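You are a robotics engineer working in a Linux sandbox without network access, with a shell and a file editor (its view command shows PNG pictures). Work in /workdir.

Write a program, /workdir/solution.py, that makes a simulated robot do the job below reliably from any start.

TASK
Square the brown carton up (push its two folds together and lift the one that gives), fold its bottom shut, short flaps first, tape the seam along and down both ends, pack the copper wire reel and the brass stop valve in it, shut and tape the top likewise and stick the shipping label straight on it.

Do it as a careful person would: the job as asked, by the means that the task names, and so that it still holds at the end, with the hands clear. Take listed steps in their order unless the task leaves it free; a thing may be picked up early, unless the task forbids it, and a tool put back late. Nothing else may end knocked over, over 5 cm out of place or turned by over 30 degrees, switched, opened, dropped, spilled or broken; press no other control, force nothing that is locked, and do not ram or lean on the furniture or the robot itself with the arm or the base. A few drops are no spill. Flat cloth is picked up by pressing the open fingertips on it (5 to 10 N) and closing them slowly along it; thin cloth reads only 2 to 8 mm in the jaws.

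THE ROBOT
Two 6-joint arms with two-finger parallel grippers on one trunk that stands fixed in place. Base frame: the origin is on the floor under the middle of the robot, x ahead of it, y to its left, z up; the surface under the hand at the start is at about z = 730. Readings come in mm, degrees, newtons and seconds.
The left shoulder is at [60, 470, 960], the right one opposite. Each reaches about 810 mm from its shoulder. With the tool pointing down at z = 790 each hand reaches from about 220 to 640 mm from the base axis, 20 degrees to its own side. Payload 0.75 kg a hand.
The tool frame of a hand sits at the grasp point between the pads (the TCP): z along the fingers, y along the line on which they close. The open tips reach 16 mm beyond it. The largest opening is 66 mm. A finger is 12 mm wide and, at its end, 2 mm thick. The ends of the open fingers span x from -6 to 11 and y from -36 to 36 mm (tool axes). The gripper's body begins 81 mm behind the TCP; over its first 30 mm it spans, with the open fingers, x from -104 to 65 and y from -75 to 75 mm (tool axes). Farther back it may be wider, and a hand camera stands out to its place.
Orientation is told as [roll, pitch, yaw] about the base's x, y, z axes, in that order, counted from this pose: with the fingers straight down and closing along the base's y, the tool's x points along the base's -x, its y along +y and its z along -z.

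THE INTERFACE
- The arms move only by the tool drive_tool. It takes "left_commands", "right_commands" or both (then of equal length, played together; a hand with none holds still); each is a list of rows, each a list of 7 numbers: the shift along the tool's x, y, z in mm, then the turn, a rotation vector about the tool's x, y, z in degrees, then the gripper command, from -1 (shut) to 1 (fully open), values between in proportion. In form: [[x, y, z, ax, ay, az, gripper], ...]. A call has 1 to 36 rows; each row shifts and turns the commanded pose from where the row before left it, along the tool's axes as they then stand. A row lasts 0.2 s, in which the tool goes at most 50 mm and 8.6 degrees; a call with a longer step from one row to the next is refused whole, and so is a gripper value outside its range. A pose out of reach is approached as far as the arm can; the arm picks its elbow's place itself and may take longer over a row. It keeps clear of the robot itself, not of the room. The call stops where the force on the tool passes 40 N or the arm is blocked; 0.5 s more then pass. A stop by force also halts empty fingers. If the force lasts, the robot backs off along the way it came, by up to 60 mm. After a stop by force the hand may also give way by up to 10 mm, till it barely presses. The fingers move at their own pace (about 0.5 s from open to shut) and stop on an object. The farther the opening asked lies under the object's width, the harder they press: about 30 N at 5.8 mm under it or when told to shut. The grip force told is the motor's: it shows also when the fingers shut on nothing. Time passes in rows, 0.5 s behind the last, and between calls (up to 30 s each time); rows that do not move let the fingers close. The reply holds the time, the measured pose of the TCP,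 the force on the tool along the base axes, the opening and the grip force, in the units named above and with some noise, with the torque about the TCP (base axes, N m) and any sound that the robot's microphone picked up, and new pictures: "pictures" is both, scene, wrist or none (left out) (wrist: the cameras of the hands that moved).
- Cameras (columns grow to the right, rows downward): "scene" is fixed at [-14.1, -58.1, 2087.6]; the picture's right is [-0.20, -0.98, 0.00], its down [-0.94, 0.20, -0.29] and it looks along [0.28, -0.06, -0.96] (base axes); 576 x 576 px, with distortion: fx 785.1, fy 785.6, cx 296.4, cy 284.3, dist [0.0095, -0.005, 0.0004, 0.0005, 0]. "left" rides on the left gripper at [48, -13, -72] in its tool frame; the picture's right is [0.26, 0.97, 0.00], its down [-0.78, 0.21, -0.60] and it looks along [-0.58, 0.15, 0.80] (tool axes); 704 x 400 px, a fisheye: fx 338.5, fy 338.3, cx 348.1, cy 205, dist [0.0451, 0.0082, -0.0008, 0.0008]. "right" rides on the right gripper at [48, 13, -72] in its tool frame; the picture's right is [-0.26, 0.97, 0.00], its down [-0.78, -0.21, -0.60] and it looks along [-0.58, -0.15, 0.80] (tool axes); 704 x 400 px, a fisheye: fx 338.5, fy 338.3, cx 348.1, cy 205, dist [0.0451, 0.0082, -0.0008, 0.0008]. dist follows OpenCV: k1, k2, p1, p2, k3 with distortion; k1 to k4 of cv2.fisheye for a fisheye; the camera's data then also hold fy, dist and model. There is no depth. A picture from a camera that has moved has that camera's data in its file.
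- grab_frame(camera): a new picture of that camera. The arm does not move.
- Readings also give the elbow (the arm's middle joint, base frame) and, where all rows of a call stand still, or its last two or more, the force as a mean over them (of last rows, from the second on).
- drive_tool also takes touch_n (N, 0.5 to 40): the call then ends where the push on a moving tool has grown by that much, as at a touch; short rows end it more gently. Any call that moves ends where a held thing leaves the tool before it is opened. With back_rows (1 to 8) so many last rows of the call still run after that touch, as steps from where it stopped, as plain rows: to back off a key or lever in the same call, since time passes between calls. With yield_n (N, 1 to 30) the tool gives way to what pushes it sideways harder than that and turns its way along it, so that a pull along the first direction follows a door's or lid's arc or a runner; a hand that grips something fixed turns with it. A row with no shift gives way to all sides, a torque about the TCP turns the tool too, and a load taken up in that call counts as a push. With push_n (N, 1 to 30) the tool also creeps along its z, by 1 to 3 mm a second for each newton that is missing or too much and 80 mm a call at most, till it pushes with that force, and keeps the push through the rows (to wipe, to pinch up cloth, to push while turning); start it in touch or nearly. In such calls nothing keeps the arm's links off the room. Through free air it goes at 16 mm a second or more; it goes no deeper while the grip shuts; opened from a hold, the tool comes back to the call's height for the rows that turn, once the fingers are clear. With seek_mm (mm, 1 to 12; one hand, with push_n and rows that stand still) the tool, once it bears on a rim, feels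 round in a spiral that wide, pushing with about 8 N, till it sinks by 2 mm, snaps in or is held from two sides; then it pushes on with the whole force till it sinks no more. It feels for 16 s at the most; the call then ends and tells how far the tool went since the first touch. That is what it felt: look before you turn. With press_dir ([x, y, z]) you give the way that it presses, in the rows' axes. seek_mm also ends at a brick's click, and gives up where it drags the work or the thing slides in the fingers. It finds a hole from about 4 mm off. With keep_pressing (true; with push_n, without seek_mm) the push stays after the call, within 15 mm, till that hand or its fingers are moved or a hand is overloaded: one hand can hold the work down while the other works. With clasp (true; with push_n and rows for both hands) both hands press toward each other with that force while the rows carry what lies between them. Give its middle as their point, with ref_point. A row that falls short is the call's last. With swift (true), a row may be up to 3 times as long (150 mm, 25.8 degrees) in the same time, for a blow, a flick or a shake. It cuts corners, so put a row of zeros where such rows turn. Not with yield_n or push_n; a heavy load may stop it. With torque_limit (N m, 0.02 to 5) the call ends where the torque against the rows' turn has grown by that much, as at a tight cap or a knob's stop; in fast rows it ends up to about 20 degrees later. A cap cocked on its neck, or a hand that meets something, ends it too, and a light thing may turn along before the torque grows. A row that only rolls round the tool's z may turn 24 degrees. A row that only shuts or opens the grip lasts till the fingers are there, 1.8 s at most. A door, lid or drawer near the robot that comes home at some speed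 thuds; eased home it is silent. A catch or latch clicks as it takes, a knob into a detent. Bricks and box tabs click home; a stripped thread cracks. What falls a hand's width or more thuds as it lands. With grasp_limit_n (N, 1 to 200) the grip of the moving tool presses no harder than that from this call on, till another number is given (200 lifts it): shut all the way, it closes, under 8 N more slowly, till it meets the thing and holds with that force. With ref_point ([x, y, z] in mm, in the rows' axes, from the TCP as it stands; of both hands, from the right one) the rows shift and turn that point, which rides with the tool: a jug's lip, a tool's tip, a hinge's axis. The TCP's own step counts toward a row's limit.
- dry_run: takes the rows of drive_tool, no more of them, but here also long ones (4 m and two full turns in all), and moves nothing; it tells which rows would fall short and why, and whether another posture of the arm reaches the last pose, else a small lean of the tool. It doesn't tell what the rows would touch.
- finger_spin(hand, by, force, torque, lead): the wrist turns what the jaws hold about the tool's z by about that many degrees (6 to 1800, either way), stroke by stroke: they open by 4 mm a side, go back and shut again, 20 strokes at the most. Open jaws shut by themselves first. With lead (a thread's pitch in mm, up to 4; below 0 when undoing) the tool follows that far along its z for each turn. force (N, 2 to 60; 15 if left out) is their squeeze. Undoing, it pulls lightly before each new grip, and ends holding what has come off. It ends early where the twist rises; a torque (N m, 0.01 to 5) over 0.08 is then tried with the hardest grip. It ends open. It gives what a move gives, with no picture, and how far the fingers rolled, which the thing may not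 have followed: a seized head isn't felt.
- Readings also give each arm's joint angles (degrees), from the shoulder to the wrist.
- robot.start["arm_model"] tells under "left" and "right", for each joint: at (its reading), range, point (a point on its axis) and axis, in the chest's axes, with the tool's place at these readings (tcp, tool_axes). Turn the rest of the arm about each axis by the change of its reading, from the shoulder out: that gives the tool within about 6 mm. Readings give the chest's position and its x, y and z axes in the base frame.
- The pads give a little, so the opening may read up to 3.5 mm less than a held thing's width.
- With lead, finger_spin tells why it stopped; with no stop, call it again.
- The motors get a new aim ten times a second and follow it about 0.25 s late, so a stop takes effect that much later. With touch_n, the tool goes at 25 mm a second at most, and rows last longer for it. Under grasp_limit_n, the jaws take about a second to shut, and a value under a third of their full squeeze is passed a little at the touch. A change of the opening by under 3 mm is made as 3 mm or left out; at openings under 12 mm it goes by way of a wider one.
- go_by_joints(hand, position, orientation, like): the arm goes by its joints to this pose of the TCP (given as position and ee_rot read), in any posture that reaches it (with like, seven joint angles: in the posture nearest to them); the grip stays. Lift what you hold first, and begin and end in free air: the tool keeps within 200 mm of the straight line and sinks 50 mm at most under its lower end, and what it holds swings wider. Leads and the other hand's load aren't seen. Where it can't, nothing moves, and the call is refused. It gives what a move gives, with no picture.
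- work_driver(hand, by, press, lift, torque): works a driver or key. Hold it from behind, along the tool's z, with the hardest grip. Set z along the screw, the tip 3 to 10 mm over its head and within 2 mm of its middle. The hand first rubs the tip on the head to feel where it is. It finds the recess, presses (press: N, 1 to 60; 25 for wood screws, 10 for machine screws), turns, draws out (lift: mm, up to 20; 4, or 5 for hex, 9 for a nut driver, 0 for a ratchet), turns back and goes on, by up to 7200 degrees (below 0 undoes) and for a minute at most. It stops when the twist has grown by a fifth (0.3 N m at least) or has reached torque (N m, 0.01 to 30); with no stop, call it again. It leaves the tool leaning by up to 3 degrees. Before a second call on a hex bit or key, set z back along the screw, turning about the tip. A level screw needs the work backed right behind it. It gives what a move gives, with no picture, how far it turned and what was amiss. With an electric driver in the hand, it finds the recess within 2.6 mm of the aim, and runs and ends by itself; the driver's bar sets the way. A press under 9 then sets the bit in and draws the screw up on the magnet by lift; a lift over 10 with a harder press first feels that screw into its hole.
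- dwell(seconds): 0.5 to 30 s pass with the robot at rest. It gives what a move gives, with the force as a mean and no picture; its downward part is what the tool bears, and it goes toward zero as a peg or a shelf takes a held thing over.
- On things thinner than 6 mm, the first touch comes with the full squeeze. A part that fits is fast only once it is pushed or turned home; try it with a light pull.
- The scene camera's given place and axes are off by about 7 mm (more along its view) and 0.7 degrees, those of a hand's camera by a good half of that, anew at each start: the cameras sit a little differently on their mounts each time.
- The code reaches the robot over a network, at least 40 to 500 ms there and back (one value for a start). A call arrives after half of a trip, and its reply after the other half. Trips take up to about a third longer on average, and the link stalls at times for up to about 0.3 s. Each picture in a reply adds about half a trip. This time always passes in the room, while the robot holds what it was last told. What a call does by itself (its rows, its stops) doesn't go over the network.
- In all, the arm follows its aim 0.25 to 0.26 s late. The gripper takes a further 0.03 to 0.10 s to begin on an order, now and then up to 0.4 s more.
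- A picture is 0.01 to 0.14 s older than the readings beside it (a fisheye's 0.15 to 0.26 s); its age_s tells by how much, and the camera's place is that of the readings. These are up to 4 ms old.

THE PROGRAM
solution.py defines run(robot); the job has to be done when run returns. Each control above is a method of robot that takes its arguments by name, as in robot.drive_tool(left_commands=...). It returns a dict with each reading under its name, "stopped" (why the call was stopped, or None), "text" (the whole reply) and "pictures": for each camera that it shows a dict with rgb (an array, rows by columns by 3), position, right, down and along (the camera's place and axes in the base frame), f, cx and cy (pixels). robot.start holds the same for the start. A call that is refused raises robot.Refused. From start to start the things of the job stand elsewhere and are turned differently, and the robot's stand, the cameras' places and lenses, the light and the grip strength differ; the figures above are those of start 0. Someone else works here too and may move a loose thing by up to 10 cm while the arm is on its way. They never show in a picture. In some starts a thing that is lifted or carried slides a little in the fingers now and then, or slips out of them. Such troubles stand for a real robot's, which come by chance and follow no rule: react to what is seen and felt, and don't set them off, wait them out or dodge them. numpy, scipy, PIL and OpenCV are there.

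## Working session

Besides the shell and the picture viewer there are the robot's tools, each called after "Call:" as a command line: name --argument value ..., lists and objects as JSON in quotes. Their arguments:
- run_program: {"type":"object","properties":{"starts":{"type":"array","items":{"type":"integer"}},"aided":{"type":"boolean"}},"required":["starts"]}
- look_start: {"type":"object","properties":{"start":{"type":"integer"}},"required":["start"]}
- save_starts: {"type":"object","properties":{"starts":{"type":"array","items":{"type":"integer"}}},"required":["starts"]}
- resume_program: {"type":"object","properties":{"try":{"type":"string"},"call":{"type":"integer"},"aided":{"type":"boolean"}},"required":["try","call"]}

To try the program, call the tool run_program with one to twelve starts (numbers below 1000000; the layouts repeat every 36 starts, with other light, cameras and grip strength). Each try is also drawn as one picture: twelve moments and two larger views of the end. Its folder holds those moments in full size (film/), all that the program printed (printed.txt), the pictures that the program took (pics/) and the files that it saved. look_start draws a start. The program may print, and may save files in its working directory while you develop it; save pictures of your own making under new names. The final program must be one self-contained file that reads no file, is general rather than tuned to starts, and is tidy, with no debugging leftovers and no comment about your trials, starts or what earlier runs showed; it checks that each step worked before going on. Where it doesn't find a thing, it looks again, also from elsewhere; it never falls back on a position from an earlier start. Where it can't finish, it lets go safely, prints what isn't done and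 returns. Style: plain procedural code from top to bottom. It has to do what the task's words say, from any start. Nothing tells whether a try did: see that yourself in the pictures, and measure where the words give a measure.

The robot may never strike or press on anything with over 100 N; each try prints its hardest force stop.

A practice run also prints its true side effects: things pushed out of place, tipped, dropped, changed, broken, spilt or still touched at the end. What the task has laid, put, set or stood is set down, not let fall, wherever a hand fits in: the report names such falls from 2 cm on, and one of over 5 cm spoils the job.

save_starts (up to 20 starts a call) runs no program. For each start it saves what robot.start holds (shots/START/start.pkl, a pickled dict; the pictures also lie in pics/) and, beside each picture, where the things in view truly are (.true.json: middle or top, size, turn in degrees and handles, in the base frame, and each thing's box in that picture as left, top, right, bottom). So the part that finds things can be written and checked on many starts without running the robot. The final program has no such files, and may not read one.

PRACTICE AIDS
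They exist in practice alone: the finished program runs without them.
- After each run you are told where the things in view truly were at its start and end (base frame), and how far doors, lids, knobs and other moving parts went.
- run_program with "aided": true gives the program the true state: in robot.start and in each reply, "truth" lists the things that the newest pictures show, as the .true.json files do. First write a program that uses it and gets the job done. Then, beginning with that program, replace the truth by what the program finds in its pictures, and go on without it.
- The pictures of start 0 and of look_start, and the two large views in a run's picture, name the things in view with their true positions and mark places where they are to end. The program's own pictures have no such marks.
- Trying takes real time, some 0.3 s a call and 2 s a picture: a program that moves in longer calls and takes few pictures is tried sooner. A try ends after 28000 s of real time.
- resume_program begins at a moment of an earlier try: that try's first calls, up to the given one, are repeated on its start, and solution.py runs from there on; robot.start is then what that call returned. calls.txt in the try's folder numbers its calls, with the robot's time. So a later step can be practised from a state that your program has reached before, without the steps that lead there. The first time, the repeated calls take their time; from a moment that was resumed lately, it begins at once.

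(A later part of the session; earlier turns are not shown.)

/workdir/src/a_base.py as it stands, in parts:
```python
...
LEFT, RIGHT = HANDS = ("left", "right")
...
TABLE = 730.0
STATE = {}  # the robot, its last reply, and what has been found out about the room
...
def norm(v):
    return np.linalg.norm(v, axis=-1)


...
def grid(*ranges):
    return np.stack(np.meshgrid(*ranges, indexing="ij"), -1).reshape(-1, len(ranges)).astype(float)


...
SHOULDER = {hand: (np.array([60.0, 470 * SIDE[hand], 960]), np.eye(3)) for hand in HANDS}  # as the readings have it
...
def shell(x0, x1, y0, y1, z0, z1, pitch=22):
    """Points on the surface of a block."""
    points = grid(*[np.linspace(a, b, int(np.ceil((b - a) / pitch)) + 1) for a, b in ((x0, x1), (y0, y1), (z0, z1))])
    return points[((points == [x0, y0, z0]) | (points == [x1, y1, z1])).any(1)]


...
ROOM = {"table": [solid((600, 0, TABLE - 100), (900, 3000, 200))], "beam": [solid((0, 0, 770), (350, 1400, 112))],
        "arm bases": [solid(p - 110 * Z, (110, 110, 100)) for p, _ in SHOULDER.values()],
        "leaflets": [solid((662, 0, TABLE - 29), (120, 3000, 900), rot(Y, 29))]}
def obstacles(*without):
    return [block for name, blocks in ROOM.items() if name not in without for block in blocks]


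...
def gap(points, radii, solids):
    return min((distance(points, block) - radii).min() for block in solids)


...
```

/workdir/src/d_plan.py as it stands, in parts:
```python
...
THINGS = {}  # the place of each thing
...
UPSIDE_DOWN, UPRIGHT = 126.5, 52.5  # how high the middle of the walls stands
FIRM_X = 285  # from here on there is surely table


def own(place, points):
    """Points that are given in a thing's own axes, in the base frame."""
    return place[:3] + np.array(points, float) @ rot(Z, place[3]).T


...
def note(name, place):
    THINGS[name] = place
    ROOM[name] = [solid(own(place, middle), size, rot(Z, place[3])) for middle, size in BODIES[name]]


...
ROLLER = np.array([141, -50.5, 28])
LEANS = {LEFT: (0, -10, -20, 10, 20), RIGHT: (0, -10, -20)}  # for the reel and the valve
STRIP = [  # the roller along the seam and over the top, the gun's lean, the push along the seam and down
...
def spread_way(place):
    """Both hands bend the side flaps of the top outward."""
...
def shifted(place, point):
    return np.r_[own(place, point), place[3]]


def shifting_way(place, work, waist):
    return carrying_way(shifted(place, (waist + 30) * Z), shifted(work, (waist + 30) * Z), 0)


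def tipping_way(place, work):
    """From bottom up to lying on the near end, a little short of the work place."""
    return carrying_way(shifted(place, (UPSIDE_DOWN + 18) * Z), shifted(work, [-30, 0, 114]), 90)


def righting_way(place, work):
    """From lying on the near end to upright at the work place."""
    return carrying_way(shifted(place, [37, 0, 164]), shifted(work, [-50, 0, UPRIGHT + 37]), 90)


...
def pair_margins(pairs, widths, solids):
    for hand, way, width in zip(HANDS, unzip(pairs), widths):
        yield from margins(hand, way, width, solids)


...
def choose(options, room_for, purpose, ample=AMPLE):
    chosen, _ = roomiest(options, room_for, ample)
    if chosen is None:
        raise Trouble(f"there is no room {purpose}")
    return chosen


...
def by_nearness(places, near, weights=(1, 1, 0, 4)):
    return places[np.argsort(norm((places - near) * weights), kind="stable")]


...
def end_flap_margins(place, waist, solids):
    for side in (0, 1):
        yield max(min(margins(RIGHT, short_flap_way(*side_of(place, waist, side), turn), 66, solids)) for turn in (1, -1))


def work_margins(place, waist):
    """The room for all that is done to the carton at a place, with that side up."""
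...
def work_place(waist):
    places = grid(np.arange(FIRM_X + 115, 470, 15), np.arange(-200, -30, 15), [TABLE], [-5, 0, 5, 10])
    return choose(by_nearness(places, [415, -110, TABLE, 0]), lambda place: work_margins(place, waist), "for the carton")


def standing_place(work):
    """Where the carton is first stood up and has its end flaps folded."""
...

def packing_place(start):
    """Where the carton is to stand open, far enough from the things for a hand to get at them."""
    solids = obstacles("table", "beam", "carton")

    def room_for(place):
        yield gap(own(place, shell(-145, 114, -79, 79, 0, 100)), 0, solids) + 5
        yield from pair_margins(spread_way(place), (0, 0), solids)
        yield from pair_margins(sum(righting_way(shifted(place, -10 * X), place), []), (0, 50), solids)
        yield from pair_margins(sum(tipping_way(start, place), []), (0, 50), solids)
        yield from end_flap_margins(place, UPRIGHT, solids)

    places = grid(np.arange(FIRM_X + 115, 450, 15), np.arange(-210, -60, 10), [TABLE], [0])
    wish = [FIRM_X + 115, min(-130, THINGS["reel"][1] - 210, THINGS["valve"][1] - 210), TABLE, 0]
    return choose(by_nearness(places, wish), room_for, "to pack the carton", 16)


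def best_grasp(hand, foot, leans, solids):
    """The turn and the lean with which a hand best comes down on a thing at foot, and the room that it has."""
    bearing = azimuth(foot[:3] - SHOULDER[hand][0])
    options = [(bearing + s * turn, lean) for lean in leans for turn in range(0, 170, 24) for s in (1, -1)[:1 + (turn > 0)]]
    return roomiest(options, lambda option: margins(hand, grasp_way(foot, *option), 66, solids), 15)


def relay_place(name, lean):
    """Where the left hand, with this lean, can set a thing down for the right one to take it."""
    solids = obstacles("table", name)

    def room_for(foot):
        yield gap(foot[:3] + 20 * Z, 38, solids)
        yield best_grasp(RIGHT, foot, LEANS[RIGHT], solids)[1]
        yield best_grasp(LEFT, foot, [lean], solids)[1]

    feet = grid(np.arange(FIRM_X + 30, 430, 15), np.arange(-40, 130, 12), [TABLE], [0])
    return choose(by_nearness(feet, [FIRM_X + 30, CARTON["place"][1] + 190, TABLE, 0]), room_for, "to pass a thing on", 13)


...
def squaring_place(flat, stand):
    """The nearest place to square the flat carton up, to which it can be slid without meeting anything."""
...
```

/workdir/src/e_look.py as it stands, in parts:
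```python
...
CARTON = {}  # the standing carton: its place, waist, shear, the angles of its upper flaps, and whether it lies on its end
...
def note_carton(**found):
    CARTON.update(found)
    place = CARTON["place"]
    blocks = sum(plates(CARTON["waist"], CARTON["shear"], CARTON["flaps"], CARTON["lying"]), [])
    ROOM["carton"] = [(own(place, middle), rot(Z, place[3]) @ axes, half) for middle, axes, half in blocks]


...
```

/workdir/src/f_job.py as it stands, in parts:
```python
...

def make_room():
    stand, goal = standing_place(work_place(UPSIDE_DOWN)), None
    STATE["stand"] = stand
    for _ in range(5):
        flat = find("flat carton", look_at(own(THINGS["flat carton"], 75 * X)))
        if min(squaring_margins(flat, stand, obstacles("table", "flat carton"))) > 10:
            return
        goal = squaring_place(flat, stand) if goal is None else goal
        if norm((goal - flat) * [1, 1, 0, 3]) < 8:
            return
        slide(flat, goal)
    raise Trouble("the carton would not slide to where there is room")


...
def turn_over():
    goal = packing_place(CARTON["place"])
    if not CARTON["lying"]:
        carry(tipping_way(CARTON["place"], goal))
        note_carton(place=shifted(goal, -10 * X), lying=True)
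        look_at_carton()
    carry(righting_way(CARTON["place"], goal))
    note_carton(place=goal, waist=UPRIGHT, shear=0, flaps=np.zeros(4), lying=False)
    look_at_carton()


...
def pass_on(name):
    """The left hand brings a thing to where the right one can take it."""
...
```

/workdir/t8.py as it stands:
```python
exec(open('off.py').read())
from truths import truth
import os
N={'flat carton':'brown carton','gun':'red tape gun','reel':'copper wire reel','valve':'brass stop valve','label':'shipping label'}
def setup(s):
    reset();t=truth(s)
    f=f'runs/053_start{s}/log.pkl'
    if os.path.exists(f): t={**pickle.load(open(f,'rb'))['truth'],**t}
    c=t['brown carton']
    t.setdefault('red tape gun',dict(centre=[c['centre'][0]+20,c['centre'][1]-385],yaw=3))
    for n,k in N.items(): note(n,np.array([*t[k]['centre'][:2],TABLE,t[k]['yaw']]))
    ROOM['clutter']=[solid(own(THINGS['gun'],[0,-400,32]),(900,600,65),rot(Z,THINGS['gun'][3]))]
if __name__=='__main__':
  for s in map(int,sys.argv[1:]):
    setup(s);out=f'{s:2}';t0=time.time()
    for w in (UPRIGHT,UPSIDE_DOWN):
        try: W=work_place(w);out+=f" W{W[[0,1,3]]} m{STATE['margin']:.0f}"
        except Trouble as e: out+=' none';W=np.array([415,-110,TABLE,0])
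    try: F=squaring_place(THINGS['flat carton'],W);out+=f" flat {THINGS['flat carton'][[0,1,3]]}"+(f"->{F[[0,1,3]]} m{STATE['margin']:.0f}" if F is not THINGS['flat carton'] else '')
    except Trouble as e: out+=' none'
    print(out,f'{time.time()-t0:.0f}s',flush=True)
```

View /workdir/v/m.png

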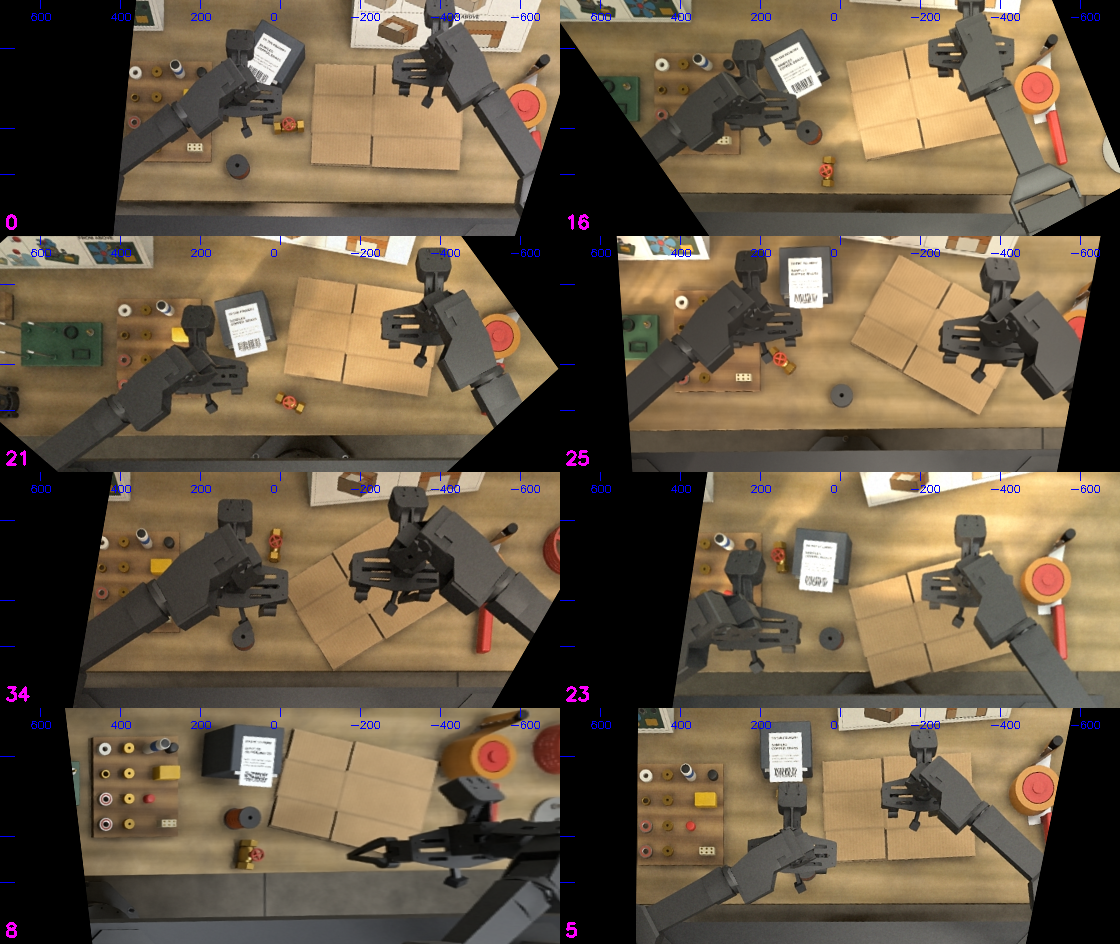

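```bash
cd /workdir; export OMP_NUM_THREADS=1 OPENBLAS_NUM_THREADS=1; python3 - <<'E'
p='src/d_plan.py';s=open(p).read()
a=s.index("def packing_place(");b=s.index("def best_grasp(")
s=s[:a]+'''def packing_place(start):
    """Where the carton is to stand once it is turned over."""
    solids = obstacles("table", "beam", "carton")

    def room_for(place):
        yield gap(own(place, shell(-145, 114, -79, 79, 0, 100)), 0, solids) + 5
        yield from pair_margins(spread_way(place), (0, 0), solids)
        for way in righting_way(shifted(place, -10 * X), place), tipping_way(start, place):
            yield from (margin + 8 for margin in pair_margins(sum(way, []), (0, 50), solids))
        yield from end_flap_margins(place, UPRIGHT, solids)
        yield from work_margins(place, UPRIGHT)

    places = grid(np.arange(FIRM_X + 115, 450, 15), np.arange(-160, -60, 10), [TABLE], [0, 5])
    return choose(by_nearness(places, [FIRM_X + 115, -124, TABLE, 0]), room_for, "to pack the carton", 16)


'''+s[b:]
s=s.replace("shifted(place, [37, 0, 164]), shifted(work, [-50, 0, UPRIGHT + 37])","shifted(place, [41, 0, 164]), shifted(work, [-50, 0, UPRIGHT + 41])")
s=s.replace("(waist + 30) * Z), shifted(work, (waist + 30) * Z)","(waist + 40) * Z), shifted(work, (waist + 40) * Z)")
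s=s.replace('''np.arange(-40, 130, 12), [TABLE], [0])
    return choose(by_nearness(feet, [FIRM_X + 30, CARTON["place"][1] + 190, TABLE, 0])''','''np.arange(NEAREST_Y + 5, 145, 12), [TABLE], [0])
    return choose(by_nearness(feet, feet[0])''')
s=s.replace("FIRM_X = 285  # from here on there is surely table\n","FIRM_X = 285  # from here on there is surely table\nNEAREST_Y = 62  # a thing that lies farther right is in the way of the standing carton\n")
s=s.replace("LEANS = {LEFT: (0, -10, -20, 10, 20),","LEANS = {LEFT: (0, -10, -20, 10, 20, -30),")
open(p,'w').write(s)
p='src/f_job.py';s=open(p).read()
s=s.replace('''def make_room():
''','''def make_room():
    for name in ("reel", "valve"):
        if THINGS[name][1] < NEAREST_Y:
            pass_on(name)
''').replace("shifted(goal, -10 * X)","shifted(goal, -6 * X)")
open(p,'w').write(s)
p='src/d_plan.py';s=open(p).read();s=s.replace("shifted(place, -10 * X)","shifted(place, -6 * X)");open(p,'w').write(s)
E
cat > t11.py <<'E'
exec(open('t8.py').read().split('if __name__')[0])
np.set_printoptions(precision=0)
def relay(name):
    g,m=best_grasp(LEFT,THINGS[name],LEANS[LEFT],obstacles('table',name));o=f" {name[0]}{THINGS[name][:2]} L{g and g[1]} m{m:.0f}"
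    f=relay_place(name,g[1]);note(name,f);return o+f">{f[:2]}m{STATE['margin']:.0f}"
for s in map(int,sys.argv[1:]):
    setup(s);t0=time.time();o=f'{s:2}';ROOM.pop('carton',0)
    try:
        for name in('reel','valve'):
            if THINGS[name][1]<NEAREST_Y: o+=relay(name)
        W=work_place(UPSIDE_DOWN);o+=f" W{STATE['margin']:.0f}";S=standing_place(W);o+=f" S{STATE['margin']:.0f}"
        F=squaring_place(THINGS['flat carton'],S);o+=f" F{STATE['margin']:.0f}";del ROOM['flat carton']
        P=packing_place(W);o+=f" P{P[[0,1,3]]}{STATE['margin']:.0f}"
        note_carton(place=P,waist=UPRIGHT,shear=0,flaps=np.array([0,0,-26.,-26]),lying=False)
        for name in sorted(("reel", "valve"), key=lambda name: norm(THINGS[name][:3] - SHOULDER[RIGHT][0])):
            g,m=best_grasp(RIGHT,THINGS[name],LEANS[RIGHT],obstacles('table',name));o+=f" |"
            if m<10:
                o+=relay(name);g,m=best_grasp(RIGHT,THINGS[name],LEANS[RIGHT],obstacles('table',name))
            o+=f" R{g[1]} m{m:.0f}";del ROOM[name]
    except Exception as e: o+=f' {e}'
    print(o,f"{time.time()-t0:.0f}s",flush=True)
E
(python3 t11.py $(seq 0 17) > /tmp/a.txt &  python3 t11.py $(seq 18 35) > /tmp/b.txt; wait); cat /tmp/a.txt /tmp/b.txt | sed 's/\. */ /g; s/  */ /g'
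```

```text
 0 v[411 3 ] L-10 m15>[375 67 ]m13 W25 S18 F15 P[ 400 -120 0 ]16 | v[375 67 ] L0 m15>[390 91 ]m13 R-20 m14 | R-20 m15 7s
 1 W25 S18 F15 P[ 400 -120 0 ]16 | r[317 237 ] L0 m15>[315 79 ]m13 R-10 m15 | v[433 316 ] L0 m15>[315 79 ]m13 R-10 m15 1s
 2 W25 S18 F15 P[ 400 -120 0 ]16 | r[370 153 ] L0 m15>[315 79 ]m13 R-10 m15 | v[316 252 ] L0 m15>[315 79 ]m13 R-10 m15 12s
 3 W25 S18 F15 P[ 400 -120 0 ]16 | r[346 140 ] L0 m15>[315 79 ]m13 R-10 m15 | v[481 74 ] L20 m10>[315 79 ]m13 R-10 m15 2s
 4 v[384 50 ] L0 m15>[315 67 ]m13 W25 S18 F12 P[ 415 -120 0 ]16 | R-20 m13 | r[314 155 ] L0 m15>[315 67 ]m13 R-20 m13 13s
 5 W25 S18 F15 P[ 400 -120 0 ]16 | R-20 m15 | v[496 127 ] L-30 m6>[315 79 ]m13 R-10 m15 3s
 6 v[399 22 ] L0 m15>[315 67 ]m13 W25 S18 F14 P[ 415 -120 0 ]16 | R-20 m13 | r[311 153 ] L0 m15>[315 67 ]m13 R-20 m13 13s
 7 W25 S18 F15 P[ 400 -120 0 ]16 | R-20 m15 | r[379 207 ] L0 m15>[315 79 ]m13 R-10 m15 3s
 8 W25 S18 F15 P[400 -80 0 ]16 | v[327 80 ] L20 m15>[330 127 ]m10 R-20 m10 | r[417 96 ] L10 m15>[330 127 ]m10 R-20 m10 16s
 9 W25 S18 F15 P[ 400 -120 0 ]16 | v[396 148 ] L0 m15>[315 79 ]m13 R-10 m15 | r[426 228 ] L0 m15>[315 79 ]m13 R-10 m15 8s
10 W25 S18 F15 P[ 400 -120 0 ]16 | R-10 m15 | v[340 173 ] L0 m15>[315 79 ]m13 R-10 m15 6s
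11 v[477 59 ] L-10 m15>[375 91 ]m13 W25 S18 F5 P[ 400 -120 0 ]16 | R-10 m15 | R-20 m14 12s
12 W25 S18 F8 P[ 400 -120 0 ]16 | v[311 241 ] L0 m15>[315 79 ]m13 R-10 m15 | r[316 343 ] L0 m15>[315 79 ]m13 R-10 m15 43s
13 W25 S18 F15 P[ 400 -120 0 ]16 | r[331 189 ] L0 m15>[315 79 ]m13 R-10 m15 | v[443 182 ] L0 m15>[315 79 ]m13 R-10 m15 1s
14 W25 S18 F9 P[ 400 -120 0 ]16 | R-20 m15 | r[420 150 ] L-10 m15>[315 79 ]m13 R-10 m15 11s
15 W25 S18 F15 P[ 400 -120 0 ]16 | R-10 m13 | r[297 229 ] L0 m15>[315 79 ]m13 R-10 m15 12s
16 v[282 25 ] L0 m15>[315 115 ]m13 W25 S18 F15 P[ 400 -120 0 ]16 | r[377 70 ] L0 m15>[405 91 ]m6 R-20 m6 | R-20 m15 24s
17 W25 S18 F15 P[ 415 -120 0 ]16 | R-10 m15 | r[327 241 ] L0 m15>[315 67 ]m13 R-20 m13 3s
18 v[273 56 ] L0 m15>[315 103 ]m13 W25 S18 F12 P[ 400 -120 0 ]16 | R-20 m15 | r[368 197 ] L0 m15>[315 79 ]m13 R-10 m15 16s
19 W25 S18 F15 P[ 400 -100 0 ]16 | v[324 62 ] L20 m15>[405 103 ]m1 R-20 m1 | r[348 133 ] L0 m15>[315 115 ]m13 R-20 m15 8s
20 W25 S18 F15 P[ 400 -120 0 ]16 | v[360 265 ] L0 m15>[315 79 ]m13 R-10 m15 | r[453 223 ] L0 m15>[315 79 ]m13 R-10 m15 7s
21 v[312 -28 ] L0 m15>[315 67 ]m13 W25 S13 F8 P[ 415 -120 0 ]16 | R-20 m13 | r[377 134 ] L0 m15>[315 67 ]m13 R-20 m13 25s
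22 W25 S18 F15 P[ 400 -120 0 ]16 | v[343 160 ] L0 m15>[315 79 ]m13 R-10 m15 | r[315 284 ] L0 m15>[315 79 ]m13 R-10 m15 11s
23 r[310 20 ] L0 m15>[315 67 ]m13 W25 S8 F6 P[ 400 -120 0 ]16 | r[315 67 ] L0 m15>[315 79 ]m13 R-10 m15 | v[511 145 ] L0 m15>[315 79 ]m13 R-10 m15 16s
24 W25 S18 F15 P[ 400 -120 0 ]16 | R-20 m15 | R-20 m15 2s
25 r[310 -6 ] L0 m15>[315 67 ]m13 W25 S18 F15 P[ 400 -120 0 ]16 | r[315 67 ] L0 m15>[315 79 ]m13 R-10 m15 | v[398 142 ] L0 m15>[315 79 ]m13 R-10 m15 3s
26 W25 S18 F15 P[ 400 -120 0 ]16 | r[484 192 ] L0 m15>[315 79 ]m13 R-10 m15 | v[427 304 ] L0 m15>[315 79 ]m13 R-10 m15 1s
27 W25 S18 F15 P[ 400 -120 0 ]16 | R-20 m15 | r[326 229 ] L0 m15>[315 79 ]m13 R-10 m15 17s
28 W25 S18 F15 P[ 400 -120 0 ]16 | v[405 161 ] L0 m15>[315 79 ]m13 R-10 m15 | r[290 250 ] L0 m15>[315 79 ]m13 R-10 m15 20s
29 W25 S18 F9 P[ 400 -120 0 ]16 | v[350 123 ] L0 m15>[315 79 ]m13 R-10 m15 | r[314 221 ] L0 m15>[315 79 ]m13 R-10 m15 11s
30 W25 S18 F11 P[ 400 -120 0 ]16 | R-20 m15 | r[347 145 ] L0 m15>[315 79 ]m13 R-10 m15 12s
31 W25 S18 F15 P[ 400 -120 0 ]16 | r[345 151 ] L0 m15>[315 79 ]m13 R-10 m15 | v[452 94 ] L0 m15>[315 79 ]m13 R-10 m15 1s
32 r[470 30 ] L-10 m15>[420 67 ]m7 W25 S18 F15 P[ 400 -120 0 ]16 | R-20 m13 | r[420 67 ] L10 m15>[315 79 ]m13 R-10 m15 5s
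33 W25 S18 F13 P[ 400 -120 0 ]16 | v[399 126 ] L0 m15>[315 79 ]m13 R-10 m15 | r[369 243 ] L0 m15>[315 79 ]m13 R-10 m15 14s
34 there is no room to pass a thing on 0s
35 W25 S18 F15 P[ 400 -120 0 ]16 | R-20 m15 | r[299 242 ] L0 m15>[315 79 ]m13 R-10 m15 12s
```

```bash
cd /workdir && ls && wc -l src/*.py
```

```text
cam.py
col.py
dv.py
e10.py
e11.py
e11b.py
e12.py
e13.py
e14.py
e15.py
e16.py
e17.py
e18.py
e19.py
e2.py
e20.py
e21.py
e22.py
e23.py
e24.py
e25.py
e26.py
e27.py
e28.py
e29.py
e3.py
e30.py
e31.py
e32.py
e33.py
e34.py
e35.py
e36.py
e37.py
e38.py
e39.py
e4.py
e5.py
e6.py
e7.py
e8.py
e9.py
explore1.py
fake.py
fake2.py
fliplib.py
gunlib.py
kfit.py
kin.py
last.sh
lay.py
lib0.py
lib1.py
lib2.py
mk.py
mk.sh
mk2.sh
mont.py
off.py
pics
runs
sag.py
sag2.py
sfm.py
shots
solution.py
src
start0
stiff.py
survey_opt.py
survey_opt2.py
t.py
t1.py
t10.py
t11.py
t12.py
t2.py
t3.py
t4.py
t5.py
t6.py
t7.py
t8.py
t9.py
tl.py
truths.py
v
x1.py
x2.py
  418 src/a_base.py
  178 src/b_camera.py
  181 src/c_find.py
  420 src/d_plan.py
   90 src/dev.py
   86 src/e_look.py
  332 src/f_job.py
 1705 total
```

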